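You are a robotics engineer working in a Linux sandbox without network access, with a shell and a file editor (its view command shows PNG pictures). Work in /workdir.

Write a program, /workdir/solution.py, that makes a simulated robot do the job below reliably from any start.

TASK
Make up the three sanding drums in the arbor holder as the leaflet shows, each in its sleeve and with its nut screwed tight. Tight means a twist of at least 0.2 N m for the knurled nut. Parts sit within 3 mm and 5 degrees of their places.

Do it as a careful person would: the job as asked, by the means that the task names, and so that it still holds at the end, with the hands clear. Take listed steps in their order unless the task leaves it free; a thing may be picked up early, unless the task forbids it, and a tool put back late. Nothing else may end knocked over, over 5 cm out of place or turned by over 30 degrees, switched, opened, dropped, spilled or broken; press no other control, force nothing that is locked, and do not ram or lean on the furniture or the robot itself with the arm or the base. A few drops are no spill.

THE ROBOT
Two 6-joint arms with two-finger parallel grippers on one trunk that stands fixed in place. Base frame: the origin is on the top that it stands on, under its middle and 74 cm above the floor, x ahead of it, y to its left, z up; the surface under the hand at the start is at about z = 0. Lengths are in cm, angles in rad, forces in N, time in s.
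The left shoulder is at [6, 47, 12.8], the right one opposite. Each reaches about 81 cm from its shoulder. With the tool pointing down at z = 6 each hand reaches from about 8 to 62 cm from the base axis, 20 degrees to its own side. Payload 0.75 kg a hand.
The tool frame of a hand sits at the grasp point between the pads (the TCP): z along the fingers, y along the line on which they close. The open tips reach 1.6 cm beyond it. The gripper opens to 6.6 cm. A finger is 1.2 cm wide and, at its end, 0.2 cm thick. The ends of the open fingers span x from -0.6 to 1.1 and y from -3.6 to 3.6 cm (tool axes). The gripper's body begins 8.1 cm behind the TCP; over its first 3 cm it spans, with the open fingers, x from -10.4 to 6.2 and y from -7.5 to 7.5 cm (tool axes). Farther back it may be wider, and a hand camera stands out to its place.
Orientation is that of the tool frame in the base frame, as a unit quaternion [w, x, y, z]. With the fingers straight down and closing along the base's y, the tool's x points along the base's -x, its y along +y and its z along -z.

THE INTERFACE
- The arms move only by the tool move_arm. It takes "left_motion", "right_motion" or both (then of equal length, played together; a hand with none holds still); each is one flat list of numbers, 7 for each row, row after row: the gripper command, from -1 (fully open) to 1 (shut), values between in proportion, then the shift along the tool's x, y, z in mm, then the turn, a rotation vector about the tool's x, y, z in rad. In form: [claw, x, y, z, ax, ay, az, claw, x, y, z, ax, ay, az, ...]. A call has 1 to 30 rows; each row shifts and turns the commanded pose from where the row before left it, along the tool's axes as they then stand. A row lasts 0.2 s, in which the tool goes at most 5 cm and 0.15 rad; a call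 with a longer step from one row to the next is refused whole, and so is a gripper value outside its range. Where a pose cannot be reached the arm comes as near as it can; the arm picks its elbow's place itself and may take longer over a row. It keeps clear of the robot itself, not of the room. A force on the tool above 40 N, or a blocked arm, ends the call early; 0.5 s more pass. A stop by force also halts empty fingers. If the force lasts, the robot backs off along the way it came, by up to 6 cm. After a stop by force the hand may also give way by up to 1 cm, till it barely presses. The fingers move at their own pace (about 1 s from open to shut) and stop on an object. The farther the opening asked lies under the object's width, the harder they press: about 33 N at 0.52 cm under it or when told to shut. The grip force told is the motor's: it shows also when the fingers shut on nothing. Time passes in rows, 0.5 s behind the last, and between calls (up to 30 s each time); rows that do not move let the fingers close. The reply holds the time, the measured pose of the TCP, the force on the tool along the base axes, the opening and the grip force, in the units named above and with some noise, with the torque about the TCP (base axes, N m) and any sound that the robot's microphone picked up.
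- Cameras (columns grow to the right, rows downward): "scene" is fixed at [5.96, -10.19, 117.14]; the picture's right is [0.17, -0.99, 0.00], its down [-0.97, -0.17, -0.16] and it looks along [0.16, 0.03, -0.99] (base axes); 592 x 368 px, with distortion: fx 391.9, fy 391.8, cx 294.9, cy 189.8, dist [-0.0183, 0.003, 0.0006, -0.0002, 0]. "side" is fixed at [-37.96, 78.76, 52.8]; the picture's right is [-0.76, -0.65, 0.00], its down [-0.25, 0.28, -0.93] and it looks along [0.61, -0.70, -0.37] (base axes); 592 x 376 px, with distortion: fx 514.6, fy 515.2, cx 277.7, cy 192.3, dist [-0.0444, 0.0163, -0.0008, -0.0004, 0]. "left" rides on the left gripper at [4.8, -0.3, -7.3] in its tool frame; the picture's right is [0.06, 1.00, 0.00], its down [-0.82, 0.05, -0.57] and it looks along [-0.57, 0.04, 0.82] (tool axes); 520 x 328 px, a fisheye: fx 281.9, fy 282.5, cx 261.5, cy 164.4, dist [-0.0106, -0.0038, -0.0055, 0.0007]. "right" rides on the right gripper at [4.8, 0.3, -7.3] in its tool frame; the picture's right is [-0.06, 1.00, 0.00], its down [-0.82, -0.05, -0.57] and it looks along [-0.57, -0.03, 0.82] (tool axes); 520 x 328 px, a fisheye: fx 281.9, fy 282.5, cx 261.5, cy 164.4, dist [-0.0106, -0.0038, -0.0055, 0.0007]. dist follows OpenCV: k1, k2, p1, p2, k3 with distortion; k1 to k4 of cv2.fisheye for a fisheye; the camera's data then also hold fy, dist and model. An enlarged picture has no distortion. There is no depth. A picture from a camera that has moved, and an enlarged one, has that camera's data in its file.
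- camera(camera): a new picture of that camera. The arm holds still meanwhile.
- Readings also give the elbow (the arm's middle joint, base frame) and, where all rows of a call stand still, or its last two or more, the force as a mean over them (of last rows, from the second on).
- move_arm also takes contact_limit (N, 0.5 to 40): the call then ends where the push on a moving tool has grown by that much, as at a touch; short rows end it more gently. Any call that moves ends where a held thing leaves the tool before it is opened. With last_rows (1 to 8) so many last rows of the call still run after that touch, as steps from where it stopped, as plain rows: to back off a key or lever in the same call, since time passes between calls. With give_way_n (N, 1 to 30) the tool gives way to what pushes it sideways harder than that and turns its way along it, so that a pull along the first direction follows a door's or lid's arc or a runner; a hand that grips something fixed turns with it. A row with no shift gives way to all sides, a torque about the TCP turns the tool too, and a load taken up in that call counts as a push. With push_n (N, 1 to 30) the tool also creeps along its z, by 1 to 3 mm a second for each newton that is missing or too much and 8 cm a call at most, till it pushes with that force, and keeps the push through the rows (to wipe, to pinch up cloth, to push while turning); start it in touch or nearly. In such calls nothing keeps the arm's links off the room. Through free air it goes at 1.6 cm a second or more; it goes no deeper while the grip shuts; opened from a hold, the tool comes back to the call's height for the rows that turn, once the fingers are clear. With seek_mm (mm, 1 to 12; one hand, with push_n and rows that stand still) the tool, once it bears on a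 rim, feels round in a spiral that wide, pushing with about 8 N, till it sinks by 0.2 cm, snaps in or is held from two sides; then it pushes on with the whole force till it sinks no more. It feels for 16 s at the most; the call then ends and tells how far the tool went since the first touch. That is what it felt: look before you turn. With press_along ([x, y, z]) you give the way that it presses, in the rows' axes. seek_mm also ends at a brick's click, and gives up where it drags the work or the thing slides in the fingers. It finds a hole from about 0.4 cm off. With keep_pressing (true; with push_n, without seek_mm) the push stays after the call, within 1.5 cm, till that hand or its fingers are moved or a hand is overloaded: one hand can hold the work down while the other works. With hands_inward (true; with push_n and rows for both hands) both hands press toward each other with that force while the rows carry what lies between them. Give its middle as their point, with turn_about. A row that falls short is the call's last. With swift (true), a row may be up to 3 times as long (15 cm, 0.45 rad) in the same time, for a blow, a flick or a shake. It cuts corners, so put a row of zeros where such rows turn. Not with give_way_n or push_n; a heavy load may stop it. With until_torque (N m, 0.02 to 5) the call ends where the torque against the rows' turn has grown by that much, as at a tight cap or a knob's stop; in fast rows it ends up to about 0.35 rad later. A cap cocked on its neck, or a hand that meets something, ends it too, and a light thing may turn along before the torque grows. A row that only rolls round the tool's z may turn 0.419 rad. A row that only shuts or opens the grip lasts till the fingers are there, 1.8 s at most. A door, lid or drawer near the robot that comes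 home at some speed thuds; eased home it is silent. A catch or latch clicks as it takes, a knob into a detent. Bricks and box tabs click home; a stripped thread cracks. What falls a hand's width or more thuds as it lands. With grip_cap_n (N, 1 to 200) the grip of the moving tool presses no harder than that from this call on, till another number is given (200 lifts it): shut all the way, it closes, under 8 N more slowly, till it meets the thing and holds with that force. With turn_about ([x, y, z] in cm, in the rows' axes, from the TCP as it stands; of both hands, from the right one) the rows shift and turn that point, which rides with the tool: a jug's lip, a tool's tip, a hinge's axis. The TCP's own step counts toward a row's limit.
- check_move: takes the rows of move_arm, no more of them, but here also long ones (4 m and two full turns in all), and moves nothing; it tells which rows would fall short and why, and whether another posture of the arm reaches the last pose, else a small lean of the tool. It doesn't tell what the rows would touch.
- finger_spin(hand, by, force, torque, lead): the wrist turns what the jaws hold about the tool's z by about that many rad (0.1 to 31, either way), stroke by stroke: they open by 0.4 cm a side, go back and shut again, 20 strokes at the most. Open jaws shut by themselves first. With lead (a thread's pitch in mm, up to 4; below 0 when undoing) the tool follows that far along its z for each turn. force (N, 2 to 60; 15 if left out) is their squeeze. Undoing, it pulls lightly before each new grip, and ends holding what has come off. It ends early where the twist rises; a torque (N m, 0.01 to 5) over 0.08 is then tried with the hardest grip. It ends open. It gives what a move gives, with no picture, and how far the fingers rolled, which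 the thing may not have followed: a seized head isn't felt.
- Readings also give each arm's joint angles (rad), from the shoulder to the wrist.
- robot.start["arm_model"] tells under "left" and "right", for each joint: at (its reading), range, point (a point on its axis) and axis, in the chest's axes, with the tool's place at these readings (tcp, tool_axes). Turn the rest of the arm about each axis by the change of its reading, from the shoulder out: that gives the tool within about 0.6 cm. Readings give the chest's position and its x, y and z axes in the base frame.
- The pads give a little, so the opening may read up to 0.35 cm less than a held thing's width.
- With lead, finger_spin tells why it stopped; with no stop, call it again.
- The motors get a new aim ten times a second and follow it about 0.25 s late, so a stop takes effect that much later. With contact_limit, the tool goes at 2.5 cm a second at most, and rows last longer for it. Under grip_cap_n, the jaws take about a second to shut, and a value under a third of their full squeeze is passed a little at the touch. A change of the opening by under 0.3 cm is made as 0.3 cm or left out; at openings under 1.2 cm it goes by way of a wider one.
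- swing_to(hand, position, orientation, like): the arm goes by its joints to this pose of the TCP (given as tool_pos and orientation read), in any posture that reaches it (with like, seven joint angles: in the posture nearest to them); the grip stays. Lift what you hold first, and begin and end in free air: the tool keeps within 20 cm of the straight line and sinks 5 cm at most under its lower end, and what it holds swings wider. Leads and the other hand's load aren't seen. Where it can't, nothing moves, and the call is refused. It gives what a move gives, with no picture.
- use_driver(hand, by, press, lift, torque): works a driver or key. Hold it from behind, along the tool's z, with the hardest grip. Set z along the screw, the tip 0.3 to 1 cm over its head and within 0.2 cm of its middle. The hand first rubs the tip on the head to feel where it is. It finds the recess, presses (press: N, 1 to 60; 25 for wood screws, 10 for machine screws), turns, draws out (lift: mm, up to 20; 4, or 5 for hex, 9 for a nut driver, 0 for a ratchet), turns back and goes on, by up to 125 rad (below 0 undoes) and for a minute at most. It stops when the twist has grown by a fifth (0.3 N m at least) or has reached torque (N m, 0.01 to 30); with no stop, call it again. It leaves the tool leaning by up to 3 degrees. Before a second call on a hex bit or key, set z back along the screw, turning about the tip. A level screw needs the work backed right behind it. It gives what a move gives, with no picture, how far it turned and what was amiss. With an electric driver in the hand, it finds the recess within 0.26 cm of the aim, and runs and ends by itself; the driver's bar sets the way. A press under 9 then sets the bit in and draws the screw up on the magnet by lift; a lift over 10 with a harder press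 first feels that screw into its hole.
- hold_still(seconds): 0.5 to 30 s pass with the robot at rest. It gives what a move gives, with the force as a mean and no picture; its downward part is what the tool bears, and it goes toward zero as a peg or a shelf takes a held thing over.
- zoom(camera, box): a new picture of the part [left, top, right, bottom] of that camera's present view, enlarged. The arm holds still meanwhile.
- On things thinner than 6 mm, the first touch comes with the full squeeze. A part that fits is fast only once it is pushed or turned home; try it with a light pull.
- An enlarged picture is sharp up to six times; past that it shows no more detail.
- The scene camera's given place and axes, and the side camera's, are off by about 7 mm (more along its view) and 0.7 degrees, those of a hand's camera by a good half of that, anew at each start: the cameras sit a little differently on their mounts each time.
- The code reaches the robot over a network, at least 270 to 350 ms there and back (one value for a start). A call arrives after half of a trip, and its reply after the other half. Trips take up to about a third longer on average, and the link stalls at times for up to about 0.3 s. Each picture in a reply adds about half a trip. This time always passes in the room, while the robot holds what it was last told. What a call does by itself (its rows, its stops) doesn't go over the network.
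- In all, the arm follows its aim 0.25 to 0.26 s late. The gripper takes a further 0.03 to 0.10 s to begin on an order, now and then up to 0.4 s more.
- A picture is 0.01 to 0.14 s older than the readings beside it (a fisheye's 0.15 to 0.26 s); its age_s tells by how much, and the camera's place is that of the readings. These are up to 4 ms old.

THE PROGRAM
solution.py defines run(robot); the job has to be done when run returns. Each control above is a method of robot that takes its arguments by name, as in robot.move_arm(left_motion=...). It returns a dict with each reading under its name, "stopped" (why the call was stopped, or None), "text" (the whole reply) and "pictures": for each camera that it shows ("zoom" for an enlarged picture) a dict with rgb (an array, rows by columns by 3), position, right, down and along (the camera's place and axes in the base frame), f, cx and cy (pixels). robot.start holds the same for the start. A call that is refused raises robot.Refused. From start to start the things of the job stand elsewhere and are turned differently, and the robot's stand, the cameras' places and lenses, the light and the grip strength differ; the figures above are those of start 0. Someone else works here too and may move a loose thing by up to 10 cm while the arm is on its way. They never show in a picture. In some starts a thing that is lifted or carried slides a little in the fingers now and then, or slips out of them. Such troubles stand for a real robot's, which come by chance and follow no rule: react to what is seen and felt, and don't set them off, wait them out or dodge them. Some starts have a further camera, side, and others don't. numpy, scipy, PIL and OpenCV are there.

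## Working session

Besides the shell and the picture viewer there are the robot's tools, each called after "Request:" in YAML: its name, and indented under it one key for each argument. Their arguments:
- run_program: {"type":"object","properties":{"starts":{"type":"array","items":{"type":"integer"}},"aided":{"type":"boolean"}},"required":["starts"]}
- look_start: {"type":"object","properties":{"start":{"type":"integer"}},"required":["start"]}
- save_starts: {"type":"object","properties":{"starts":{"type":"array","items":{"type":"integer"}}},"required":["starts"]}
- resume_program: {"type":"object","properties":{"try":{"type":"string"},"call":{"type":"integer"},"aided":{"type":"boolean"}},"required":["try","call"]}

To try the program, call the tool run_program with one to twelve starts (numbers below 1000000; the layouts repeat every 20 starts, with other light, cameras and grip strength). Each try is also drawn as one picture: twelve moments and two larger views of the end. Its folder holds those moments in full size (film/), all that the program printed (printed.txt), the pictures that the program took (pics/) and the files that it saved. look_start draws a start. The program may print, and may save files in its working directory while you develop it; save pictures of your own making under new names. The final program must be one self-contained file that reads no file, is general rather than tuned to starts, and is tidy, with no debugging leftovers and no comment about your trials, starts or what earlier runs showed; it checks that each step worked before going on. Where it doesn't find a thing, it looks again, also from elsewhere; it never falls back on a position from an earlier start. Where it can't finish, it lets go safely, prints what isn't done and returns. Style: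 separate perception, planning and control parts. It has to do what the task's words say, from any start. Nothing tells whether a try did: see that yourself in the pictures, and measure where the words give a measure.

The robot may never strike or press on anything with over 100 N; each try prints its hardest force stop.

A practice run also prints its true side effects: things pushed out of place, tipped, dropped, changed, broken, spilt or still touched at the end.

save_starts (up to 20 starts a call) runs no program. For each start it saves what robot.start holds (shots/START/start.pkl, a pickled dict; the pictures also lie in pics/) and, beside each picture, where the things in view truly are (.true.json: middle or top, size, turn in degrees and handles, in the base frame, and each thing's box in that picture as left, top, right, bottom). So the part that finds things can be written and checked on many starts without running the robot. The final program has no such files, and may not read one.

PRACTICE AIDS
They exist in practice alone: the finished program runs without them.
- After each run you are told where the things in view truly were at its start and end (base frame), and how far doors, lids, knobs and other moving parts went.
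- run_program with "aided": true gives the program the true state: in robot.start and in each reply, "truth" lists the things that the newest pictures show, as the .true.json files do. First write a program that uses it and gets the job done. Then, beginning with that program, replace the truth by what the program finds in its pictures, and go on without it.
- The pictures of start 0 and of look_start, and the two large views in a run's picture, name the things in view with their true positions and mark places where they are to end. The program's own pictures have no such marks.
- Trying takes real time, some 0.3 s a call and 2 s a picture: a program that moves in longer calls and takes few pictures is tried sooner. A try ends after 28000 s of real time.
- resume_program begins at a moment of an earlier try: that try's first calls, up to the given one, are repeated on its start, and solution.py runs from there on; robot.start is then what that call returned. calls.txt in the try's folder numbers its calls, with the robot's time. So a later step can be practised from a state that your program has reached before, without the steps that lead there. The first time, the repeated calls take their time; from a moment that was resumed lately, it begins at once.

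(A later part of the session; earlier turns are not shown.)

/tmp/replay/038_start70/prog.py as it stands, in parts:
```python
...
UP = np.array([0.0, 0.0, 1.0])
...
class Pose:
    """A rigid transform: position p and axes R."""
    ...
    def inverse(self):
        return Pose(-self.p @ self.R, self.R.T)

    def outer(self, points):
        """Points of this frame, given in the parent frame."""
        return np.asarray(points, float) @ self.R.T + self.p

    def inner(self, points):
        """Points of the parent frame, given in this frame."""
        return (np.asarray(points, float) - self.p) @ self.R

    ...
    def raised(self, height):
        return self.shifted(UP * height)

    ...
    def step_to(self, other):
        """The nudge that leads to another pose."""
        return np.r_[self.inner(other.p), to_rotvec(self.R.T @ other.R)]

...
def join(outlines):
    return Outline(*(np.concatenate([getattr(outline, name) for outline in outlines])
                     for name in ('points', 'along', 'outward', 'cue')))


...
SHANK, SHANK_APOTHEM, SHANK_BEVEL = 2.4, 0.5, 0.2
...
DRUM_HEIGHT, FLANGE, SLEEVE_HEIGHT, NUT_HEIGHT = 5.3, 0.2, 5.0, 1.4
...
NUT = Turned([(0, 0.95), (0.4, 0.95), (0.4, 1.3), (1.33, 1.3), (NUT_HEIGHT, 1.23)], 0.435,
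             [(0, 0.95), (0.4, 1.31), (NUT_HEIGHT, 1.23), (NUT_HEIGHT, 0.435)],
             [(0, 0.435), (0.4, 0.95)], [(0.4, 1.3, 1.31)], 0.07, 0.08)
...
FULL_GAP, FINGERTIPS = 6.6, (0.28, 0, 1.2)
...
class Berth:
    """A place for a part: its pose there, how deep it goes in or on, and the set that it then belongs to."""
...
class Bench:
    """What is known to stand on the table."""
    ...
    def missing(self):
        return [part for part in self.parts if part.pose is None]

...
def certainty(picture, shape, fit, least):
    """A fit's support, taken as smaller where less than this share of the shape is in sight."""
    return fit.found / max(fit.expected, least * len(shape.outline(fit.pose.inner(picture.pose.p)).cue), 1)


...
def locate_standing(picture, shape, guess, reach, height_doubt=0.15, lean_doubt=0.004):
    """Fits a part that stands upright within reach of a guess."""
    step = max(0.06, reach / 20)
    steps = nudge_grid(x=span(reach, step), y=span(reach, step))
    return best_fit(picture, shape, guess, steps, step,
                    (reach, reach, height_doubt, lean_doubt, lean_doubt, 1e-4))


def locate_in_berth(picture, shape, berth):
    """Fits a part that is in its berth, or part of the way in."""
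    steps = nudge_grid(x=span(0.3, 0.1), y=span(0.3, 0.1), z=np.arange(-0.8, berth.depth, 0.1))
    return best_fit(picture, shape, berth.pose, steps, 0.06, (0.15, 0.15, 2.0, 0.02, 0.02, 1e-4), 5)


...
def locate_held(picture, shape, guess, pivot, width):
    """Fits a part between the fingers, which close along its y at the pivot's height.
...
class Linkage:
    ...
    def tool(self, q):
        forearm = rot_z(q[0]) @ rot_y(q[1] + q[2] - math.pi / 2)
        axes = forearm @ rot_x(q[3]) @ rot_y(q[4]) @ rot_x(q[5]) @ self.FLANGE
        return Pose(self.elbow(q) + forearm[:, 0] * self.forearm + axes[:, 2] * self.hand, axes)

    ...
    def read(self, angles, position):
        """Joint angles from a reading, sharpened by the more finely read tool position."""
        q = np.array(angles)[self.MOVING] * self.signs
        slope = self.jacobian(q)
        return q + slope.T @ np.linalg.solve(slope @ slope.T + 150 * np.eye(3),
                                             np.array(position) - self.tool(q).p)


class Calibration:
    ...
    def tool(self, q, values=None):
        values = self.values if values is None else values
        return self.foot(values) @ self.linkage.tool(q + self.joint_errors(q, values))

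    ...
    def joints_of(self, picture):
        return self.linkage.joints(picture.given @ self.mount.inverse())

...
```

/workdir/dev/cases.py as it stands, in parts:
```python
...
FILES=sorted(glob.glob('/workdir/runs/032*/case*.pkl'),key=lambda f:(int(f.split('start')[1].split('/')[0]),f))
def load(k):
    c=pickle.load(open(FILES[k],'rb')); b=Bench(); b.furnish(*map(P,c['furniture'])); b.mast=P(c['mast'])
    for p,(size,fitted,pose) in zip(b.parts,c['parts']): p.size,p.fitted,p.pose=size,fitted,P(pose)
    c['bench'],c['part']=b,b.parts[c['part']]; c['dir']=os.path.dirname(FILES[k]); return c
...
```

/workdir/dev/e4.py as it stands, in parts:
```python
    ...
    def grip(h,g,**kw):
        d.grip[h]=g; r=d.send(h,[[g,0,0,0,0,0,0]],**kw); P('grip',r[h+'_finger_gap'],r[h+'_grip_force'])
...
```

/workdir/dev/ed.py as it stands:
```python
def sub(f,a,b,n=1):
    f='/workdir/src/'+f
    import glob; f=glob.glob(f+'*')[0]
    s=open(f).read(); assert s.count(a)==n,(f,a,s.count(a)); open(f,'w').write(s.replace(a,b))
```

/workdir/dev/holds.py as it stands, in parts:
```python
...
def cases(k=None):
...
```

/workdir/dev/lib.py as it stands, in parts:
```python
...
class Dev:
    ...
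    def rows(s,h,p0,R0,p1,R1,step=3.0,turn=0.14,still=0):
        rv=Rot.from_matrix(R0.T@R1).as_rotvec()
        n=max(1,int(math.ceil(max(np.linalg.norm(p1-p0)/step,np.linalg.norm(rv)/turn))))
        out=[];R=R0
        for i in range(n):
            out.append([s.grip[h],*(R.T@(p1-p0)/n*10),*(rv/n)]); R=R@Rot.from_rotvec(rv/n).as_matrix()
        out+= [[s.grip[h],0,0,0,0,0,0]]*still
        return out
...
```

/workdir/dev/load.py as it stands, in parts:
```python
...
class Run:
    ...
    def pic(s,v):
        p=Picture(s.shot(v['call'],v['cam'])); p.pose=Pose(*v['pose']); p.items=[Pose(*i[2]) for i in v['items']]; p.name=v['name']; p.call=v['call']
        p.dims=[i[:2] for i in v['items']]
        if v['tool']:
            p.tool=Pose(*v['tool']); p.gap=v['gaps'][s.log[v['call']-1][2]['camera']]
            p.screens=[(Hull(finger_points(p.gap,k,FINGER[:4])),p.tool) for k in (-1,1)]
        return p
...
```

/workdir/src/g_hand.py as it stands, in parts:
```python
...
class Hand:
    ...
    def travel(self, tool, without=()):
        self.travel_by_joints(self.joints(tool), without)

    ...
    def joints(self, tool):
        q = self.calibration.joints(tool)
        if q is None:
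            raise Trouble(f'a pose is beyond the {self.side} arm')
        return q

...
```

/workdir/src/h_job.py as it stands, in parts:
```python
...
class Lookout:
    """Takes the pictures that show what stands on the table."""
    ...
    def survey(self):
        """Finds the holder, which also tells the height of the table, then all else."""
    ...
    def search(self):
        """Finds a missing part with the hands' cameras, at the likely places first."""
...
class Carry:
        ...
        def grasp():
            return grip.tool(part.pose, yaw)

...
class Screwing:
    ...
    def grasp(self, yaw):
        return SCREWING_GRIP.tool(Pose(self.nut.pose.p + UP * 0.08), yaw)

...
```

```bash
cd /workdir && cp -r src src_040 && PYTHONPATH=dev python3 - <<'EOF'
from ed import sub
# 1: nearly straight arm
sub('d_', '''    def joints_of(self, picture):
        return self.linkage.joints(picture.given @ self.mount.inverse())
''', '''    def joints_of(self, picture, read):
        """The joints at which a picture was taken; those that were read, where the picture can't tell."""
        q = self.linkage.joints(picture.given @ self.mount.inverse())
        return read if q is None else q
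''')
sub('g_', "picture.joints = self.calibration.joints_of(picture)", "picture.joints = self.calibration.joints_of(picture, self.q)")
sub('f_', '''    def lifted(self, q, height):
''', '''    def highest(self, tool, least, most):
        """The tool raised as far as is handy, between two heights."""
        heights = [height for height in np.arange(most, least, -0.5) if self.joints(tool.raised(height)) is not None]
        return tool.raised(max(heights, default=least))

    def lifted(self, q, height):
''')
sub('h_', "        hand.travel(grasp().raised(max(rise + 1, 6.5 - grip.height)))\n",
 "        hand.travel(self.planner.highest(grasp(), rise + 0.5, max(rise + 1, 6.5 - grip.height)))\n")
# 3
sub('b_', "        facing = normals @ eye > SHANK_APOTHEM\n", "        facing = normals @ eye >= min(SHANK_APOTHEM, (normals @ eye).max())\n")
EOF
grep -n "joints_of" -r src dev/*.py | head; cat dev/t50.py | head -60; cat dev/t32.py | head -60
```

```text
src/d_arm.py:106:    def joints_of(self, picture, read):
src/g_hand.py:197:        picture.joints = self.calibration.joints_of(picture, self.q)
dev/solution_039.py:963:    def joints_of(self, picture):
dev/solution_039.py:1760:        picture.joints = self.calibration.joints_of(picture)
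dev/t1.py:13:            q=C.joints_of(p); p.pose=C.camera(q); S=C.spread_of(q,H)+np.diag([.03]*3+[.002]*3)**2
exec(open('/workdir/dev/load.py').read())
import copy
alt=copy.copy(NUT); alt.rings=[(0,0.95),(0.4,1.31),(1.33,1.3),(1.4,0.435)]
rows=[]
for d in sorted(glob.glob('/workdir/runs/034_*')+glob.glob('/workdir/runs/038_*')+glob.glob('/workdir/runs/040_*')):
    r=Run(d.split('/')[-1])
    for v in r.views:
        if v['name']!='sight' or abs(v['items'][0][0]-1.4)>0.01: continue
        pose=Pose(*v['items'][0][2])
        if pose.tilt>0.1 or abs(pose.p[2])>1.2: continue
        eye=pose.inner(v['pose'][0]); ang=math.degrees(math.atan2(math.hypot(*eye[:2]),eye[2]-1.4))
        if ang>34 and np.random.rand()>0.3: continue
        p=r.pic(v); g=Pose(pose.p*(1,1,0))
        f=[locate_standing(p,s,g,0.6,0.3) for s in (NUT,alt)]
        if f[0].support>0.5: rows.append((ang,np.linalg.norm(eye),f[0].pose.p[2],f[1].pose.p[2],f[0].support,f[1].support))
A=np.array(rows)
for lo in range(0,70,5):
    B=A[(A[:,0]>=lo)&(A[:,0]<lo+5)]
    if len(B): print(lo,len(B),B.mean(0),B.std(0)[2:4])
exec(open('/workdir/dev/cases.py').read())
cv2.setNumThreads(1)
ks=eval(sys.argv[1]); res={}
for k in ks:
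    if k>=len(FILES): break
    c=load(k); t=c['truth']
    if not t or len(c['views'])<2: continue
    vs=views(c); part=c['part']; t0=time.process_time()
    s,pose=locate_loose(vs,part.shape,c['target']+offset(c),c['bench'].levels(c['target']+offset(c)))
    m=pose.outer(part.shape.middle); tilt=math.degrees(pose.tilt); tt=t['tilt']
    if part.kind=='sleeve': tilt,tt=min(tilt,180-tilt),min(tt,180-tt)
    bad=abs(tilt-tt)>6 or abs(m[2]-t['centre'][2])>0.5 or np.linalg.norm((m-t['centre']-offset(c))[:2])>1
    print(k,part.kind,'%.2f'%s,'tilt %.0f/%d'%(tilt,tt),'d',m-t['centre']-offset(c),'%.0fs'%(time.process_time()-t0),'BAD'*bool(bad),flush=True)
    pickle.dump((s,pose.p,pose.R),open('/tmp/loose_%d.pkl'%k,'wb'))
```

```bash
cd /workdir && cat src/e_survey.py; grep -n "rings\|NUT" src/c_vision.py
```

```text
# ======================================================================================
# Perception: what stands on the table
# ======================================================================================

WORK_LOW, WORK_HIGH = np.array([-10.0, -58.0]), np.array([70.0, 58.0])


def ground_grid(low, high, step, height):
    """Points of a level plane; rows run along x and columns along y."""
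    xs, ys = (np.arange(a, b, step) for a, b in zip(low, high))
    return np.stack(np.meshgrid(xs, ys, [height], indexing='ij'), axis=-1)[:, :, 0]


def seen_ground(picture, height):
    """Points of the work area that lie in a picture."""
    points = ground_grid(WORK_LOW, WORK_HIGH, 1.0, height).reshape(-1, 3)
    return points[picture.holds(picture.project(points))]


def tile_boxes(picture, width=50.0, overlap=9.0):
    """Overlapping parts of a picture, each about so many cm wide, that cover the work area."""
    pixels = picture.project(seen_ground(picture, 2.0))
    scale = picture.focal[0] / picture.pose.p[2]
    size, lap = width * scale * picture.size / picture.size[0], overlap * scale
    corners = itertools.product(*(np.linspace(a, b - side, math.ceil((b - a - lap) / (side - lap)))
                                  for a, b, side in zip(pixels.min(0), pixels.max(0), size)))
    return [[float(v) for v in (*corner, *(corner + size))] for corner in corners
            if np.any(np.all(np.abs(pixels - corner - size / 2) < size / 2 - lap, axis=1))]


def find_patch(picture, mask, height, half, sides):
    """The score and pose of the level rectangle that the mask fills best, but not beyond these sides."""
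    step, gap, band = 0.25, 2, 6
    rows, columns = (int(round(h / step)) for h in half)
    boxes = {'inside': (-rows, rows, -columns, columns),
             'near': (-rows - gap - band, -rows - gap, -columns, columns),
             'far': (rows + gap, rows + gap + band, -columns, columns),
             'right': (-rows, rows, -columns - gap - band, -columns - gap),
             'left': (-rows, rows, columns + gap, columns + gap + band)}
    edge_x, edge_y = rows + gap + band, columns + gap + band
    grid, best = ground_grid(WORK_LOW + (15, 0), WORK_HIGH, step, height), (-1.0, None)
    for yaw in span(0.45, 0.025):
        points = flat_pose(0, 0, 0, yaw).outer(grid)
        pixels = picture.project(points)
        sums = cv2.integral(sample(mask.astype(np.float32), pixels) * picture.holds(pixels))

        def corner(x, y):
            return sums[edge_x + x:sums.shape[0] - edge_x + x, edge_y + y:sums.shape[1] - edge_y + y]

        means = {name: (corner(x1, y1) - corner(x0, y1) - corner(x1, y0) + corner(x0, y0)) / (x1 - x0) / (y1 - y0)
                 for name, (x0, x1, y0, y1) in boxes.items()}
        beyond = np.array([means[side] for side in sides])
        scores = means['inside'] - (beyond.max(0) + beyond.mean(0)) / 2
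        x, y = np.unravel_index(scores.argmax(), scores.shape)
        if scores[x, y] > best[0]:
            best = scores[x, y], flat_pose(*points[x + edge_x, y + edge_y, :2] - step / 2, 0.0, yaw)
    return best


def find_furniture(picture):
    """Rough poses of the holder, the rack and the leaflet; None for what does not show."""
    tint, light = picture.tint(picture.colours), picture.colours.sum(-1) / picture.table.sum()
    wood, paper = (tint > 0.2) & (light > 0.9), (tint > 0.06) & (light > 1.25)
    width = int(2.6 * picture.focal[0] / picture.pose.p[2]) | 1
    closed = cv2.morphologyEx(np.uint8(wood), cv2.MORPH_CLOSE, np.ones((width, width)))
    poses = []
    for block, mask in ((HOLDER, wood), (RACK, closed)):
        score, pose = find_patch(picture, mask, block.high[2] - 0.5, (block.high - block.low)[:2] / 2,
                                 ('near', 'far', 'left', 'right'))
        trace('patch', score, pose)
        poses.append(pose @ Pose(-(block.high + block.low) * (0.5, 0.5, 0)) if score > 0.45 else None)
    score, pose = find_patch(picture, paper, 0.0, (1.0, LEAFLET.high[1]), ('near', 'left', 'right'))
    trace('patch', score, pose)
    return poses + [pose @ Pose((-1.3, 0, 0), rot_y(LEAFLET_LEAN)) if score > 0.45 else None]


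def locate_block(picture, block, guess, height_doubt):
    """Fits a block that stands on the table."""
    return fit_shape([picture], block, guess, (1, 1, height_doubt, 1e-4, 1e-4, 0.05), (1.2, 0.7, 0.4, 0.2, 0.12))


def ring_kernels(radius, step):
    """Filters that answer to a circle's edge in a field of doubled edge directions."""
    x, y = np.meshgrid(*[span(radius + 2 * step, step)] * 2)
    weight = np.exp(-0.5 * ((np.hypot(x, y) - radius) / (0.6 * step)) ** 2)
    angle = 2 * np.arctan2(y, x)
    return [(weight * part(angle) / weight.sum()).astype(np.float32) for part in (np.cos, np.sin)]


def ring_peaks(picture, shapes, step=0.1):
    """(shape, foot) wherever the rings on top of one of the shapes seem to show."""
    peaks = []
    for height in {shape.height for shape in shapes}:
        ground = seen_ground(picture, height)[:, :2]
        if len(ground) < 20:
            continue
        grid = ground_grid(ground.min(0) - 1, ground.max(0) + 1, step, height)
        pixels = picture.project(grid)
        grain = edge_directions(sample(picture.colours, pixels), 0.15) * picture.holds(pixels)[..., None]
        for shape in shapes:
            if shape.height == height:
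                radii = [radius for z, radius in shape.rings if z > height - 0.35]
                scores = sum(cv2.filter2D(np.float32(grain[..., k]), -1, kernel) for radius in radii
                             for k, kernel in enumerate(ring_kernels(radius, step))) / len(radii)
                tops = np.argwhere((scores > 0.25) & (scores >= cv2.dilate(scores, np.ones((15, 15)))))
                tops = sorted(map(tuple, tops), key=lambda top: -scores[top])[:6]
                peaks += [(shape, grid[top] - UP * height) for top in tops]
    return peaks


def colours_agree(picture, part):
    """Whether a standing part has the colours of its kind on top, and the table round it."""
    def circle(radius, height=part.shape.height):
        pixels = picture.project(part.pose.outer(ring_edge(radius, height, 0.2).points))
        return sample(picture.colours, pixels[:, None])[:, 0]

    def shade(radius):
        return np.median(circle(radius).sum(-1)) / picture.table.sum()

    def tint(radius):
        return np.median(picture.tint(circle(radius)))

    if np.mean(picture.tint(circle(part.shape.radius + 0.8, 0.0)) < 0.07) < 0.25:
        return False
    rim = max(tint(radius) for radius in part.shape.radius - np.arange(0.1, 0.45, 0.1))
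    if part.kind == 'drum':
        return rim < 0.25 and tint(0.8) > 0.05 and shade(0.2) < 0.7 * shade(0.8) and shade(0.8) < 1.0
    if part.kind == 'nut':
        return tint(0.8) > 0.4 and shade(0.8) > 0.55 and shade(0.2) < 0.85 * shade(0.8)
    return rim > 0.25 and shade(part.shape.bore - 0.3) < shade(part.shape.bore + 0.1)


def shows_its_colour(picture, part, pose):
    """Whether an upright part has its own colour on top, which tells it from the set that it goes on."""
    if part.kind == 'arbor' or pose.tilt > 0.3:
        return True
    radius, low, high = {'drum': (part.shape.radius - 0.65, -1.0, 0.22), 'sleeve': (part.shape.radius - 0.1, 0.22, 2.0),
                         'nut': (0.8, 0.38, 2.0)}[part.kind]
    points = pose.outer(ring_edge(radius, part.shape.height, 0.1).points)
    pixels = picture.project(points[picture.sees(points, CORES.get(part.shape))])
    return len(pixels) > 4 and low < np.percentile(picture.tint(sample(picture.colours, pixels[:, None])), 25) < high


def standing_sightings(picture, bench):
    """(certainty, shape, pose) of missing parts that seem to stand upright on the table."""
    sightings, kinds = [], {part.shape: part for part in bench.missing() if part.kind != 'arbor'}
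    for shape, foot in ring_peaks(picture, list(kinds)):
        if bench.clearance(foot + UP * 0.7) > shape.radius - 0.6 and colours_agree(
                picture, replace(kinds[shape], pose=Pose(foot))):
            fit = fit_shape([picture], shape, Pose(foot), (0.3, 0.3, 0.1, 1e-3, 1e-3, 1e-4),
                            (0.25, 0.15, 0.1 + shape.roughness))
            sightings.append((certainty(picture, shape, fit, 0.85), shape, fit.pose))
    return sightings


def changed_spots(before, after, bench, step=0.25):
    """Points, 2 cm over the table, at which something unknown has turned up between two sets of tiles."""
    def contrast(picture, colours):
        shades = np.log(picture.colours + 25) - np.log(colours + 25)
        return np.abs(cv2.GaussianBlur(shades - np.median(shades, axis=(0, 1)), (0, 0), 1.2)).max(axis=-1)

    grid = ground_grid(WORK_LOW, WORK_HIGH, step, 2.0)
    new = np.zeros(grid.shape[:2], bool)
    for old, picture in zip(before, after):
        surroundings = cv2.medianBlur(np.uint8(picture.colours), 151).astype(np.float32)
        pixels = picture.project(grid)
        novelty = np.minimum(contrast(picture, old.colours), contrast(picture, surroundings))
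        new |= (sample(novelty, pixels) > 0.2) & picture.holds(pixels)
    known = [(part.shape, part.pose) for part in bench.parts if part.pose] + [(LEAFLET, bench.furniture[LEAFLET])]
    for shape, pose in known + [(ARBOR, slot.pose) for slot in bench.slots]:
        new[new.copy()] = ~shape.hides(pose.inner(after[0].pose.p), pose.inner(grid[new]), 0.5)
    _, labels = cv2.connectedComponents(cv2.dilate(np.uint8(new), np.ones((3, 3))))
    blobs = [grid[new & (labels == label)] for label in range(1, labels.max() + 1)]
    trace('blobs', [(*blob.mean(0)[:2].round(), len(blob) * step ** 2) for blob in blobs if len(blob) > 8])
    return [blob.mean(axis=0) for blob in blobs if 1.0 < len(blob) * step ** 2 < 90]


def note_standing(sightings, bench):
    """Gives missing parts the free places on the table at which they were seen, the surest first."""
    for sureness, shape, pose in sorted(sightings, key=lambda sighting: -sighting[0]):
        takers = [part for part in bench.missing() if part.shape is shape]
        room = bench.clearance(pose.outer(shape.middle) * (1, 1, 0) + UP * 0.7)
        if sureness > 0.6 and takers and room > shape.radius - 0.6:
            takers[0].pose = pose
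            trace('found', takers[0], pose, sureness)


def berthed_sightings(picture, bench):
    """(certainty, part, pose) of missing parts that surely are in the rack or on their way into a set."""
    fits = [(part, locate_in_berth(picture, part.shape, berth))
            for part in bench.missing() for berth in bench.berths(part)]
    sightings = [(certainty(picture, part.shape, fit, 0.7), part, fit.pose) for part, fit in fits]
    trace('   berthed', np.array([s[0] for s in sightings]))
    return [(sureness, part, pose) for sureness, part, pose in sightings
            if sureness > (0.7 if part.kind == 'arbor' else 0.62) and shows_its_colour(picture, part, pose)]


def loose_sightings(pictures, place, bench):
    """(certainty, part, pose) of each missing part as it best fits several pictures of a place."""
    if len(pictures) < 2:
        return []
    for picture in pictures:
        picture.screens += bench.blocks()
    sightings = []
    for part in {part.shape: part for part in bench.missing()}.values():
        sureness, pose = locate_loose(pictures, part.shape, place, bench.levels(place))
        draw('loose', pictures[-1], [(part.shape, pose)])
        if any(shows_its_colour(picture, part, pose) for picture in pictures):
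            sightings.append((sureness, part, pose))
    return sightings
```

```bash
cd /workdir && cat dev/load.py; cat dev/cases.py; sed -n 150,335p src/c_vision.py
```

```text
import glob,sys,pickle
from PIL import Image
sys.path.insert(0,'/workdir'); from mont import mont
def trace(*a,**k): pass
for _f in sorted(glob.glob('/workdir/src/*.py')): exec(compile(open(_f).read(),_f,'exec'))
np.set_printoptions(precision=2,suppress=True,linewidth=180)
def overlay(pic,items,sc=1,crop=None):
    im=cv2.resize(np.clip(pic.colours,0,255).astype(np.uint8),None,fx=sc,fy=sc,interpolation=cv2.INTER_CUBIC)
    for shape,pose in items:
        o=visible_outline(pic,shape,pose)
        if not len(o.cue): continue
        e,n,f=match_edges(pic,pose,o,2); px=pic.project(pose.outer(o.points)); f&=np.linalg.norm(e-px,axis=1)<1.0
        for p,k in zip(px,f):
            x,y=((p+.5)*sc).astype(int); im[y:y+2,x:x+2]=(0,255,0) if k else (255,0,0)
    im=Image.fromarray(im)
    return im.crop(crop) if crop else im
def picture_files(d,log):
    fs=sorted((f for f in glob.glob(d+'/pics/*.png') if not f.split('/')[-1].startswith('000_')),key=lambda f:int(f.split('/')[-1].split('_')[0]))
    want=[(k+1,c) for k,e in enumerate(log) for c,p in e[3].get('pictures',{}).items() if 'file' not in p]
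    old={(k+1,c):p['file'] for k,e in enumerate(log) for c,p in e[3].get('pictures',{}).items() if 'file' in p}
    return {**old,**dict(zip(want,fs[len(fs)-len(want):]))}
class Run:
    def __init__(s,name):
        s.dir=sorted(glob.glob(f'/workdir/runs/{name}'))[-1]; s.start,s.log=pickle.load(open(s.dir+'/log.pkl','rb'))
        try: s.views=pickle.load(open(s.dir+'/views.pkl','rb'))
        except FileNotFoundError: s.views=[]
        s.files=picture_files(s.dir,s.log)
    def shot(s,call,cam=None):
        ps=s.log[call-1][3]['pictures']; cam=cam or list(ps)[0]
        return dict(ps[cam],rgb=np.array(Image.open(s.files[call,cam]).convert('RGB')))
    def pic(s,v):
        p=Picture(s.shot(v['call'],v['cam'])); p.pose=Pose(*v['pose']); p.items=[Pose(*i[2]) for i in v['items']]; p.name=v['name']; p.call=v['call']
        p.dims=[i[:2] for i in v['items']]
        if v['tool']:
            p.tool=Pose(*v['tool']); p.gap=v['gaps'][s.log[v['call']-1][2]['camera']]
            p.screens=[(Hull(finger_points(p.gap,k,FINGER[:4])),p.tool) for k in (-1,1)]
        return p
    def pics(s,*names): return [s.pic(v) for v in s.views if v['name'] in names]
import sys,os,glob,pickle,time
SRC=os.environ.get('SRC','src')
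exec('\n'.join(open(f).read() for f in sorted(glob.glob('/workdir/'+SRC+'/*.py'))))
np.set_printoptions(precision=2,suppress=True,linewidth=200)
def trace(*a):
    if os.environ.get('V'): print(*a)
def draw(*a): pass
def P(t): return None if t is None else Pose(*t)
def pic(d):
    p=Picture(d['shot']); p.pose=P(d['pose']); p.tool=P(d['tool']); return p
FILES=sorted(glob.glob('/workdir/runs/032*/case*.pkl'),key=lambda f:(int(f.split('start')[1].split('/')[0]),f))
def load(k):
    c=pickle.load(open(FILES[k],'rb')); b=Bench(); b.furnish(*map(P,c['furniture'])); b.mast=P(c['mast'])
    for p,(size,fitted,pose) in zip(b.parts,c['parts']): p.size,p.fitted,p.pose=size,fitted,P(pose)
    c['bench'],c['part']=b,b.parts[c['part']]; c['dir']=os.path.dirname(FILES[k]); return c
def views(c):
    out=[]
    for v in c['views']:
        p=pic(v); p.screens=[(Hull(finger_points(v['gap'],s,FINGER[:4])),p.tool) for s in (-1,1)]
        p.screens+=[(s,q) for s,q in c['bench'].solids() if s is not LEAFLET and s not in MAST and np.linalg.norm(q.p-p.pose.p)<45]; out.append(p)
    return out
def paint(p,items,size=None):
    im=np.clip(p.colours,0,255).astype(np.uint8)
    for shape,pose in items:
        o=visible_outline(p,shape,pose)
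        if len(o.cue):
            for x,y in np.round(p.project(pose.outer(o.points))).astype(int): im[y:y+2,x:x+2]=(0,255,0)
    return im
def sheet(ims,cols,w,name):
    from PIL import Image
    h=int(w*0.75); S=np.zeros((h*((len(ims)+cols-1)//cols),w*cols,3),np.uint8)
    for k,(im,text) in enumerate(ims):
        s=min(w/im.shape[1],h/im.shape[0]); r=cv2.resize(im,None,fx=s,fy=s,interpolation=cv2.INTER_AREA)[:h,:w].copy()
        cv2.putText(r,text,(2,11),0,0.42,(255,255,0),1); S[k//cols*h:k//cols*h+r.shape[0],k%cols*w:k%cols*w+r.shape[1]]=r
    Image.fromarray(S).save(name)
def offset(c):
    start,log=pickle.load(open(c['dir']+'/log.pkl','rb'))
    ts=[np.array(t['centre'][:2]) for t in start['truth'] if t['name'].split()[-1] in ('drum','sleeve','nut')]
    d=[min((p.pose.p[:2]-t for t in ts),key=np.linalg.norm) for p in c['bench'].parts if p.pose and not p.fitted and p.kind!='arbor']
    return np.r_[np.median([x for x in d if np.linalg.norm(x)<2.5] or [(0,0)],axis=0),0]
def share_in_sight(picture, shape, pose):
    return len(visible_outline(picture, shape, pose).cue) / len(shape.outline(pose.inner(picture.pose.p)).cue)


def certainty(picture, shape, fit, least):
    """A fit's support, taken as smaller where less than this share of the shape is in sight."""
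    return fit.found / max(fit.expected, least * len(shape.outline(fit.pose.inner(picture.pose.p)).cue), 1)


def fit_shape(pictures, shape, start, spread, reaches, prior=None):
    """Fits a shape's pose to the edges in the pictures.

    spread: how far the pose may be from the prior (six sigmas along the shape's axes, or a
    covariance); reaches: how far (cm) edges are looked for, round by round.
    """
    spread = np.asarray(spread, float)
    stiffness = np.linalg.inv(spread if spread.ndim == 2 else np.diag(spread ** 2))
    prior, pose = prior or start, start
    fit = Fit(pose, np.zeros((6, 6)), np.zeros(6), 0, 0)
    for reach in reaches:
        matches, expected = [], 0
        for picture in pictures:
            outline = visible_outline(picture, shape, pose)
            if len(outline.cue):
                scale = np.median(picture.scale_at(pose.outer(outline.points)))
                width = max(2.0, reach * scale)
                edges, normals, found = match_edges(picture, pose, outline, width)
                matches.append((picture, outline.points[found], edges[found], normals[found], width))
                expected += len(found)
        if sum(len(m[1]) for m in matches) < 8:
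            return Fit(pose, np.zeros((6, 6)), np.zeros(6), expected, 0)
        widths = np.concatenate([np.full(len(m[1]), m[4]) for m in matches])

        def misses(at):
            return np.concatenate([np.sum((pic.project(at.outer(points)) - edges) * normals, axis=1)
                                   for pic, points, edges, normals, _ in matches])

        for _ in range(4):
            miss = misses(pose)
            slope = np.stack([misses(pose.nudged(k * 1e-4)) - miss for k in np.eye(6)], 1) * 1e4
            weight = 1 / (1 + (miss / (0.25 * widths)) ** 2) / (0.35 * widths) ** 2
            information, gradient = slope.T @ (slope * weight[:, None]), slope.T @ (miss * weight)
            step = np.linalg.solve(information + stiffness, stiffness @ pose.step_to(prior) - gradient)
            pose = pose.nudged(step)
        close = np.abs(miss + slope @ step) < np.maximum(1.0, 0.4 * widths)
        fit = Fit(pose, information, gradient + information @ step, expected, int(close.sum()))
    return fit


def edge_scores(picture, shape, pose, steps, blur, faint=0.15, count=150):
    """How well the shape's edges lie on the picture's, for each nudge of the pose."""
    outline = visible_outline(picture, shape, pose)
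    if len(outline.cue) < 10:
        return np.zeros(len(steps))
    outline = outline[::max(1, len(outline.cue) // count)]
    _, normals = edge_normals(picture, pose, outline)
    sigma = max(0.6, blur * np.median(picture.scale_at(pose.outer(outline.points))))
    tensor = picture.grain(round(sigma, 1), faint)
    doubled = np.c_[normals[:, 0] ** 2 - normals[:, 1] ** 2, 2 * normals[:, 0] * normals[:, 1]]
    pixels = picture.project(pose.outer(nudge_points(outline.points, steps)))
    return np.mean(np.sum(sample(tensor, pixels) * doubled, axis=-1) * picture.holds(pixels), axis=1)


def nudge_points(points, steps):
    """The points as they lie after each of the nudges."""
    turns = Rotation.from_rotvec(steps[:, 3:]).as_matrix()
    return points @ turns.transpose(0, 2, 1) + steps[:, None, :3]


def nudge_grid(x=(0,), y=(0,), z=(0,), about_x=(0,), about_y=(0,), about_z=(0,)):
    return np.stack(np.meshgrid(x, y, z, about_x, about_y, about_z), axis=-1).reshape(-1, 6).astype(float)


def best_fit(picture, shape, guess, steps, blur, spread, tries=3):
    """Fits the shape at a guess and at the most promising of its nudges, and gives the best fit."""
    scores, starts = edge_scores(picture, shape, guess, steps, blur), [guess]
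    ends = nudge_points(np.array([UP * 0, UP * shape.height]), steps)
    for _ in range(tries):
        best = int(scores.argmax())
        starts.append(guess.nudged(steps[best]))
        scores[np.linalg.norm(ends - ends[best], axis=-1).max(axis=1) < 2.5 * blur] = -1
    reaches = np.maximum((2 * blur, blur, 0.05, 0.03), shape.roughness)
    return max((fit_shape([picture], shape, start, spread, reaches, guess) for start in starts),
               key=lambda fit: fit.found)


def locate_standing(picture, shape, guess, reach, height_doubt=0.15, lean_doubt=0.004):
    """Fits a part that stands upright within reach of a guess."""
    step = max(0.06, reach / 20)
    steps = nudge_grid(x=span(reach, step), y=span(reach, step))
    return best_fit(picture, shape, guess, steps, step,
                    (reach, reach, height_doubt, lean_doubt, lean_doubt, 1e-4))


def locate_in_berth(picture, shape, berth):
    """Fits a part that is in its berth, or part of the way in."""
    steps = nudge_grid(x=span(0.3, 0.1), y=span(0.3, 0.1), z=np.arange(-0.8, berth.depth, 0.1))
    return best_fit(picture, shape, berth.pose, steps, 0.06, (0.15, 0.15, 2.0, 0.02, 0.02, 1e-4), 5)


def all_ways_up(shape, step=0.17):
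    """Poses of a shape at all tilts and headings, each resting on z = 0 with its middle over the origin."""
    for tilt in np.linspace(0, math.pi, 2 * round(math.pi / 2 / step) + 1):
        count = max(1, round(2 * math.pi * math.sin(tilt) / step))
        yield from (flat_pose(0, 0, 0, 2 * math.pi * k / count) @ shape.resting(tilt) for k in range(count))


def shift_scores(pictures, shape, pose, shifts, blur):
    """How well the shape's edges lie on those of all pictures, for each shift of the pose."""
    steps = shifts @ np.kron(np.eye(2), pose.R)
    scores = sum(edge_scores(picture, shape, pose, steps, blur, count=40) for picture in pictures)
    return scores.max(), pose.nudged(steps[scores.argmax()])


def refine_loose(pictures, shape, guess):
    """The (merit, certainty, pose) of a part that is fitted to several pictures."""
    reaches = np.maximum((0.4, 0.25, 0.15, 0.1, 0.1), shape.roughness)
    pose = fit_shape(pictures, shape, guess, (0.5, 0.5, 0.5, 0.15, 0.15, 1e-4), reaches).pose
    fits = [fit_shape([picture], shape, pose, (0.04, 0.04, 0.04, 0.01, 0.01, 1e-4),
                      np.maximum((0.1, 0.05), shape.roughness)) for picture in pictures]
    sureness = np.mean([certainty(picture, shape, fit, 0.6) for picture, fit in zip(pictures, fits)])
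    return sum(fit.found - 0.2 * (fit.expected - fit.found) for fit in fits), sureness, pose


def locate_loose(pictures, shape, place, levels):
    """The (certainty, pose) of a part that rests anyhow near a place, at about one of these heights."""
    shifts = nudge_grid(x=span(2.7, 0.3), y=span(2.7, 0.3), z=span(0.8, 0.4))
    guesses = sorted((shift_scores(pictures, shape, stance.shifted((*place[:2], height)), shifts, 0.2)
                      for stance in all_ways_up(shape) for height in levels), key=lambda guess: -guess[0])
    starts, taken = [], Counter()
    for rank, (_, guess) in enumerate(guesses):
        taken[round(guess.tilt, 1)] += 1
        if rank < 20 or taken[round(guess.tilt, 1)] <= 2:
            starts.append(guess)
    best = max((refine_loose(pictures, shape, start) for start in starts), key=lambda found: found[0])
    end_for_end = Pose(UP * shape.height, rot_x(math.pi))
    _, sureness, pose = max(best, refine_loose(pictures, shape, best[2] @ end_for_end), key=lambda found: found[0])
    if shape in SLEEVES.values() and pose.tilt > math.pi / 2:
        pose = pose @ end_for_end
    if math.sin(pose.tilt) < 0.16:
        pose = Pose(pose.outer(shape.middle), rot_x(math.pi * round(pose.tilt / math.pi))) @ Pose(-shape.middle)
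    return sureness, pose


def locate_fallen(picture, shape, pose, reach):
    """Fits a part that rests at a known tilt and height, and may have rolled or turned a little from a pose."""
    step, starts, middle = max(0.08, reach / 12), [], Pose(pose.outer(shape.middle))
    shifts = nudge_grid(x=span(reach, step), y=span(reach, step))
    for turn in span(0.3, 0.1):
        guess = middle @ Pose(R=rot_z(turn)) @ middle.inverse() @ pose
        steps = shifts @ np.kron(np.eye(2), guess.R)
        scores = edge_scores(picture, shape, guess, steps, step)
        starts.append((scores.max(), guess.nudged(steps[scores.argmax()])))
    fits = []
    for start in [pose] + [start for _, start in sorted(starts, key=lambda entry: -entry[0])[:4]]:
        axes = np.kron(np.eye(2), start.R)
        spread = axes.T @ np.diag(np.square((0.5, 0.5, 1e-3, 1e-3, 1e-3, 0.1))) @ axes
        fits.append(fit_shape([picture], shape, start, spread, np.maximum((0.3, 0.15, 0.08, 0.05), shape.roughness)))
    return max(fits, key=lambda fit: certainty(picture, shape, fit, 0.7))


def locate_held(picture, shape, guess, pivot, width):
    """Fits a part between the fingers, which close along its y at the pivot's height.

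    width: 1 for a search round the guess, more for a part that may have slid far.
    """
    step = 0.1 * math.sqrt(width)
    steps = nudge_grid(x=span(0.4 * width, step), z=span(width, step), about_y=span(0.21 * width, 0.3 * step))
    steps[:, 0] -= pivot * np.sin(steps[:, 4])
    steps[:, 2] += pivot * (1 - np.cos(steps[:, 4]))
    swing = np.eye(6)
    swing[0, 4], swing[1, 3] = -pivot, pivot
    doubt = (0.2 * width, 0.04, 0.3 * width, 0.008, 0.08 * width, 1e-4)
    return best_fit(picture, shape, guess, steps, 0.5 * step, swing @ np.diag(np.square(doubt)) @ swing.T, 6)


SHANK_TURNS = np.radians(np.arange(-30, 30, 1.5))


def shank_scores(picture, pose):
    """How well a held arbor's hexagon shows at each of the turns."""
    scores = []
    for turn in SHANK_TURNS:
        steps = nudge_grid(y=span(0.02, 0.01), z=span(0.12, 0.02)) @ np.kron(np.eye(2), rot_z(turn))
        scores.append(edge_scores(picture, Shank, pose.nudged((0, 0, 0, 0, 0, turn)), steps, 0.0, 0.02).max())
    return np.array(scores)
```

```bash
cd /workdir && cat > dev/t51.py <<'EOF'
exec(open('/workdir/dev/load.py').read())
import copy
cv2.setNumThreads(1)
alt=copy.copy(NUT); alt.rings=[(0,0.95),(0.4,1.31),(1.33,1.3),(1.4,0.435)]
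kind=sys.argv[1]; rows=[]
rng=np.random.default_rng(0)
for d in sorted(glob.glob('/workdir/runs/038_*')+glob.glob('/workdir/runs/040_*')):
    r=Run(d.split('/')[-1])
    vs=[v for v in r.views if v['name']==kind and v['items'] and v['items'][0][0] and abs(v['items'][0][0]-1.4)<0.01]
    if kind=='spun': vs=[vs[k] for k in rng.permutation(len(vs))[:8]]
    for v in vs:
        pose=Pose(*v['items'][0][2]); p=r.pic(v)
        if kind=='spun': f=[locate_standing(p,s,pose,0.25,0.3,0.02) for s in (NUT,alt)]
        elif kind=='seated': f=[locate_in_berth(p,s,Berth(pose,0.48)) for s in (NUT,alt)]
        else: f=[locate_held(p,s,pose,pose.inner(p.tool.outer(FINGERTIPS))[2],1.0) for s in (NUT,alt)]
        rows.append((*f[0].pose.step_to(f[1].pose)*[10,10,10,57,57,57],f[0].support,f[1].support,certainty(p,NUT,f[0],0.4),certainty(p,alt,f[1],0.4)))
A=np.array(rows); print(kind,len(A)); print(' mean',A.mean(0)); print(' sd  ',A.std(0)); print(' min ',A.min(0)); print(' max ',A.max(0))
EOF
(python3 dev/t51.py spun; python3 dev/t51.py seated) & python3 dev/t51.py hold; wait
```

```text
spun 192
 mean [-0.1   0.02 -0.65  0.    0.08  0.    0.91  0.89  0.91  0.89]
 sd   [0.13 0.16 0.28 0.25 0.23 0.   0.04 0.05 0.04 0.05]
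 min  [-0.44 -0.35 -1.31 -0.73 -0.51 -0.    0.79  0.76  0.79  0.76]
 max  [0.14 0.34 0.32 0.46 0.71 0.   0.99 0.98 0.99 0.98]
seated 71
 mean [-0.01 -0.09 -0.8  -0.05 -0.16  0.    0.86  0.95  0.86  0.95]
 sd   [0.08 0.14 0.59 0.29 0.52 0.   0.03 0.02 0.03 0.02]
 min  [-0.32 -0.3  -2.05 -0.65 -2.83 -0.    0.81  0.91  0.81  0.91]
 max  [0.15 0.42 0.19 1.34 0.56 0.   0.93 0.99 0.93 0.99]
hold 277
 mean [ 0.05 -0.01 -0.47 -0.   -0.05  0.    0.96  0.97  0.96  0.97]
 sd   [0.32 0.04 0.71 0.07 1.37 0.   0.03 0.02 0.03 0.02]
 min  [-2.65 -0.19 -4.08 -0.29 -3.48 -0.01  0.69  0.86  0.69  0.86]
 max  [ 0.23  0.14  0.71  0.26 10.52  0.01  1.    1.    1.    1.  ]
```

```bash
cd /workdir && grep -h SCREWED runs/038_*/out.txt runs/040_*/out.txt | sed 's/.*\] \[/[/' | python3 -c "
import sys,re,numpy as np
A=[[float(x) for x in re.findall(r'-?\d+\.\d*',l)] for l in sys.stdin]
A=[a for a in A if len(a)==3]; A=np.array(A); print(len(A),A.mean(),A.std(),A.min(),A.max(),A.std(1).mean())"
cat > dev/t52.py <<'EOF'
exec(open('/workdir/dev/load.py').read())
import copy
cv2.setNumThreads(1)
alt=copy.copy(NUT); alt.rings=[(0,0.95),(0.4,1.31),(1.33,1.3),(1.4,0.435)]
rows=[]
for d in sorted(glob.glob('/workdir/runs/%s_*'%sys.argv[1])):
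    r=Run(d.split('/')[-1])
    vs=[v for v in r.views if v['name']=='spun']
    arb=[Pose(*v['items'][0][2]) for v in r.views if v['name']=='seated' and abs(v['items'][0][0]-9.2)<0.01]
    groups=[]
    for v in vs:
        p=v['items'][0][2][0]
        if groups and np.linalg.norm(groups[-1][-1]['items'][0][2][0][:2]-p[:2])<1: groups[-1].append(v)
        else: groups.append([v])
    for g in groups:
        zs=[]
        for v in g[-3:]:
            pose=Pose(*v['items'][0][2]); p=r.pic(v)
            zs.append([locate_standing(p,s,pose,0.25,0.3,0.02).pose.p[2]-8.76 for s in (NUT,alt)])
        rows.append((*np.mean(zs,0),*np.std(zs,0)))
A=np.array(rows)*10; print(len(A)); print(' mean',A.mean(0)); print(' sd  ',A.std(0)); print(' min ',A.min(0)); print(' max ',A.max(0))
EOF
python3 dev/t52.py 038 & python3 dev/t52.py 040; wait
```

```text
79 0.0006329113924050643 0.05623207875006339 -0.17 0.12 0.01317782032328788
35
 mean [ 0.57 -0.1   0.23  0.25]
 sd   [0.61 0.65 0.14 0.17]
 min  [-0.41 -1.29  0.06  0.03]
 max  [1.78 0.97 0.84 0.75]
42
 mean [ 0.48 -0.16  0.26  0.23]
 sd   [0.61 0.66 0.15 0.16]
 min  [-0.5  -1.37  0.03  0.03]
 max  [1.48 0.72 0.72 0.59]
```

```bash
cd /workdir && grep -h "seated nut\|seated .* nut" runs/038_*/out.txt runs/040_*/out.txt | python3 -c "
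import sys,re,numpy as np
A=[]
for l in sys.stdin:
    m=re.search(r'nut \[(.*?)\]',l); A.append([float(x) for x in m.group(1).split()])
A=np.array(A); print(len(A),A.mean(0).round(2),np.median(A,0).round(2),A.std(0).round(2),A.min(0),A.max(0))"; python3 dev/t50.py
```

```text
71 [-0.21 -0.32  0.56 -0.29 -0.03  0.  ] [-0.15 -0.27  0.59 -0.38 -0.09  0.  ] [0.55 0.57 0.67 0.37 0.45 0.  ] [-1.39 -1.54 -1.1  -0.97 -0.79  0.  ] [1.03 0.87 2.43 0.77 1.56 0.  ]
0 19 [ 2.35 14.87  0.5   0.02  0.83  0.98] [0.18 0.05]
5 4 [ 9.03 15.13  0.18 -0.05  0.76  0.9 ] [0.03 0.02]
10 1 [10.82 13.74  0.09 -0.11  0.72  0.85] [0. 0.]
15 168 [18.03 15.43  0.04 -0.03  0.83  0.93] [0.07 0.05]
20 115 [21.55 13.93  0.04 -0.03  0.86  0.94] [0.07 0.05]
25 13 [27.87 14.02 -0.03 -0.05  0.89  0.92] [0.05 0.05]
30 7 [31.64 14.72  0.01 -0.02  0.91  0.94] [0.02 0.02]
35 1 [35.91 15.47  0.02  0.    0.96  0.92] [0. 0.]
40 2 [41.63 14.23 -0.03 -0.03  0.94  0.91] [0.01 0.02]
50 1 [50.58 12.66 -0.01  0.01  0.96  0.93] [0. 0.]
```

```bash
cd /workdir && PYTHONPATH=dev python3 - <<'EOF'
from ed import sub
sub('b_', "[(0, 0.95), (0.4, 1.31), (NUT_HEIGHT, 1.23), (NUT_HEIGHT, 0.435)]", "[(0, 0.95), (0.4, 1.31), (1.33, 1.3), (NUT_HEIGHT, 0.435)]")
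sub('h_', "Pose(self.nut.pose.p + UP * 0.08)", "Pose(self.nut.pose.p + UP * 0.14)")
sub('h_', "(self.heights[-1] - 0.22)", "(self.heights[-1] - 0.16)")
sub('h_', "np.median(self.heights[-3:]) > 0.3:", "np.median(self.heights[-3:]) > 0.25:")
EOF
cat > dev/t53.py <<'EOF'
# survey regression: certainties of the nuts in logged surveys
import sys,os,glob,pickle,copy
SRC=sys.argv[1]
from PIL import Image
exec('\n'.join(open(f).read() for f in sorted(glob.glob('/workdir/'+SRC+'/*.py'))))
cv2.setNumThreads(1)
np.set_printoptions(precision=2,suppress=True,linewidth=200)
found=[]
def trace(*a):
    if a[0]=='found' and a[1].kind=='nut': found.append(a[3])
def draw(*a): pass
def picture_files(d,log):
    fs=sorted((f for f in glob.glob(d+'/pics/*.png') if not f.split('/')[-1].startswith('000_')),key=lambda f:int(f.split('/')[-1].split('_')[0]))
    want=[(k+1,c) for k,e in enumerate(log) for c,p in e[3].get('pictures',{}).items() if 'file' not in p]
    return dict(zip(want,fs[len(fs)-len(want):]))
for d in sorted(glob.glob('/workdir/runs/038_*')+glob.glob('/workdir/runs/040_*')):
    start,log=pickle.load(open(d+'/log.pkl','rb')); files=picture_files(d,log)
    ks=[k for k,e in enumerate(log[:30]) if e[2].get('camera')=='scene']
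    class Fake:
        def _n(s,**kw):
            k=ks.pop(0); return {'pictures':{c:dict(p,rgb=np.array(Image.open(files[k+1,c]).convert('RGB'))) for c,p in log[k][3]['pictures'].items()}}
        camera=zoom=_n
    b=Bench(); found.clear(); Lookout(Fake(),b,[]).survey()
    print(d.split('/')[-1],np.array(found),[str(p) for p in b.missing()],flush=True)
EOF
python3 dev/t53.py src_040 > /tmp/a.txt & python3 dev/t53.py src > /tmp/b.txt; wait; paste /tmp/a.txt /tmp/b.txt
```

```text
038_start53 [0.7  0.68 0.64] []	038_start53 [0.8  0.78 0.73] []
038_start61 [0.77 0.77 0.74] []	038_start61 [0.91 0.88 0.8 ] []
038_start63 [0.78 0.74 0.68] []	038_start63 [0.88 0.84 0.82] []
038_start64 [0.84 0.83 0.78] []	038_start64 [1.   0.87 0.78] []
038_start65 [0.75 0.68 0.64] []	038_start65 [0.82 0.8  0.79] []
038_start66 [0.82 0.78 0.75] []	038_start66 [0.94 0.89 0.86] []
038_start67 [0.91 0.7  0.63] []	038_start67 [0.99 0.85 0.75] []
038_start68 [0.72 0.72 0.71] []	038_start68 [0.86 0.84 0.8 ] []
038_start69 [0.85 0.79 0.67] []	038_start69 [0.89 0.84 0.82] []
038_start70 [0.71 0.65 0.65] []	038_start70 [0.88 0.83 0.83] []
038_start71 [0.84 0.7  0.65] []	038_start71 [0.93 0.84 0.83] []
038_start72 [0.79 0.75 0.75] []	038_start72 [0.9  0.85 0.84] []
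040_start85 [0.75 0.74 0.72] []	040_start85 [0.87 0.84 0.83] []
040_start86 [0.76 0.7  0.62] []	040_start86 [0.84 0.8  0.79] []
040_start87 [0.82 0.78 0.77] []	040_start87 [0.87 0.84 0.8 ] []
040_start88 [0.76 0.75 0.65] []	040_start88 [0.89 0.79 0.79] []
040_start89 [0.78 0.78 0.71] []	040_start89 [0.82 0.8  0.79] []
040_start90 [0.69 0.68 0.68] []	040_start90 [0.83 0.81 0.76] []
040_start91 [0.73 0.61] ['nut']	040_start91 [0.91 0.8  0.73] []
040_start92 [0.89 0.83 0.62] []	040_start92 [0.9  0.84 0.64] []
040_start93 [0.7  0.7  0.65] []	040_start93 [0.86 0.81 0.8 ] []
040_start94 [0.75 0.74 0.69] []	040_start94 [0.91 0.84 0.81] []
040_start95 [0.69 0.63 0.62] []	040_start95 [0.83 0.8  0.79] []
040_start96 [0.76 0.75 0.74] []	040_start96 [0.94 0.81 0.73] []
```

```bash
cd /workdir && cat > /tmp/nutcases.py <<'EOF'
exec(open('/workdir/dev/cases.py').read())
print([k for k in range(len(FILES)) if load(k)['part'].kind=='nut'])
EOF
KS=$(python3 /tmp/nutcases.py); echo $KS; SRC=src_040 python3 dev/t32.py "$KS" > /tmp/a.txt & SRC=src python3 dev/t32.py "$KS" > /tmp/b.txt; wait; paste /tmp/a.txt /tmp/b.txt
```

```text
[3, 4, 5, 11, 12, 18, 23, 24, 30, 36, 37, 42, 43, 49, 50, 55, 59, 64, 69, 70]
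3 nut 0.76 tilt 90/90 d [-0.1  -0.02  0.02] 42s 	3 nut 0.75 tilt 91/90 d [-0.1 -0.  -0. ] 42s 
4 nut 0.89 tilt 0/0 d [-0.14 -0.07 -0.03] 35s 	4 nut 0.88 tilt 0/0 d [-0.12 -0.07 -0.07] 34s 
5 nut 0.77 tilt 180/180 d [ 1.33 -0.69  0.01] 36s BAD	5 nut 0.76 tilt 180/180 d [ 1.35 -0.7  -0.02] 35s BAD
11 nut 0.91 tilt 14/11 d [0.1  0.   0.01] 26s 	11 nut 0.87 tilt 13/11 d [0.1  0.01 0.01] 26s 
12 nut 0.00 tilt 100/0 d [ 1.33 -2.88 -1.21] 14s BAD	12 nut 0.00 tilt 100/0 d [ 1.03 -2.88 -1.21] 15s BAD
18 nut 0.77 tilt 0/0 d [0.07 0.01 0.07] 22s 	18 nut 0.94 tilt 0/0 d [0.06 0.02 0.06] 23s 
23 nut 0.86 tilt 0/0 d [-0.06 -0.09  0.12] 20s 	23 nut 0.82 tilt 0/0 d [-0.06 -0.06  0.08] 20s 
24 nut 0.86 tilt 0/0 d [-0.03  0.01  0.06] 23s 	24 nut 0.89 tilt 0/0 d [-0.04 -0.02  0.02] 23s 
30 nut 0.63 tilt 180/180 d [-1.32 -1.55  0.04] 26s BAD	30 nut 0.72 tilt 180/180 d [-1.31 -1.56  0.04] 27s BAD
36 nut 0.72 tilt 0/0 d [-0.09  0.02  0.  ] 34s 	36 nut 0.85 tilt 0/0 d [-0.09  0.03 -0.03] 34s 
37 nut 0.73 tilt 0/0 d [-0.13 -0.01 -0.02] 19s 	37 nut 0.86 tilt 0/0 d [-0.14 -0.01 -0.04] 18s 
42 nut 0.76 tilt 0/0 d [-0.09 -0.02  0.05] 18s 	42 nut 0.93 tilt 0/0 d [-0.12 -0.03  0.05] 19s 
43 nut 0.64 tilt 180/180 d [-0.01  0.    0.1 ] 33s 	43 nut 0.67 tilt 180/180 d [-0.   -0.    0.11] 34s 
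49 nut 0.69 tilt 0/0 d [-0.11  0.12 -0.02] 19s 	49 nut 0.91 tilt 0/0 d [-0.14  0.11 -0.05] 19s 
50 nut 0.71 tilt 180/180 d [ 0.15  0.06 -0.  ] 39s 	50 nut 0.73 tilt 180/180 d [ 0.16  0.06 -0.  ] 39s 
55 nut 0.72 tilt 0/0 d [-0.64  0.5   0.01] 21s 	55 nut 0.85 tilt 0/0 d [-0.63  0.51 -0.  ] 21s 
59 nut 0.80 tilt 0/0 d [0.95 2.86 0.07] 22s BAD	59 nut 0.85 tilt 0/0 d [0.95 2.86 0.06] 21s BAD
64 nut 0.73 tilt 0/0 d [-0.02 -0.32  0.02] 21s 	64 nut 0.92 tilt 0/0 d [-0.06 -0.31  0.03] 21s 
69 nut 0.91 tilt 0/0 d [0.01 0.11 0.06] 25s 	69 nut 0.87 tilt 0/0 d [0.01 0.1  0.05] 25s 
70 nut 0.74 tilt 0/0 d [-0.04  0.02 -0.01] 19s 	70 nut 0.94 tilt 0/0 d [-0.05  0.02 -0.04] 20s 
```

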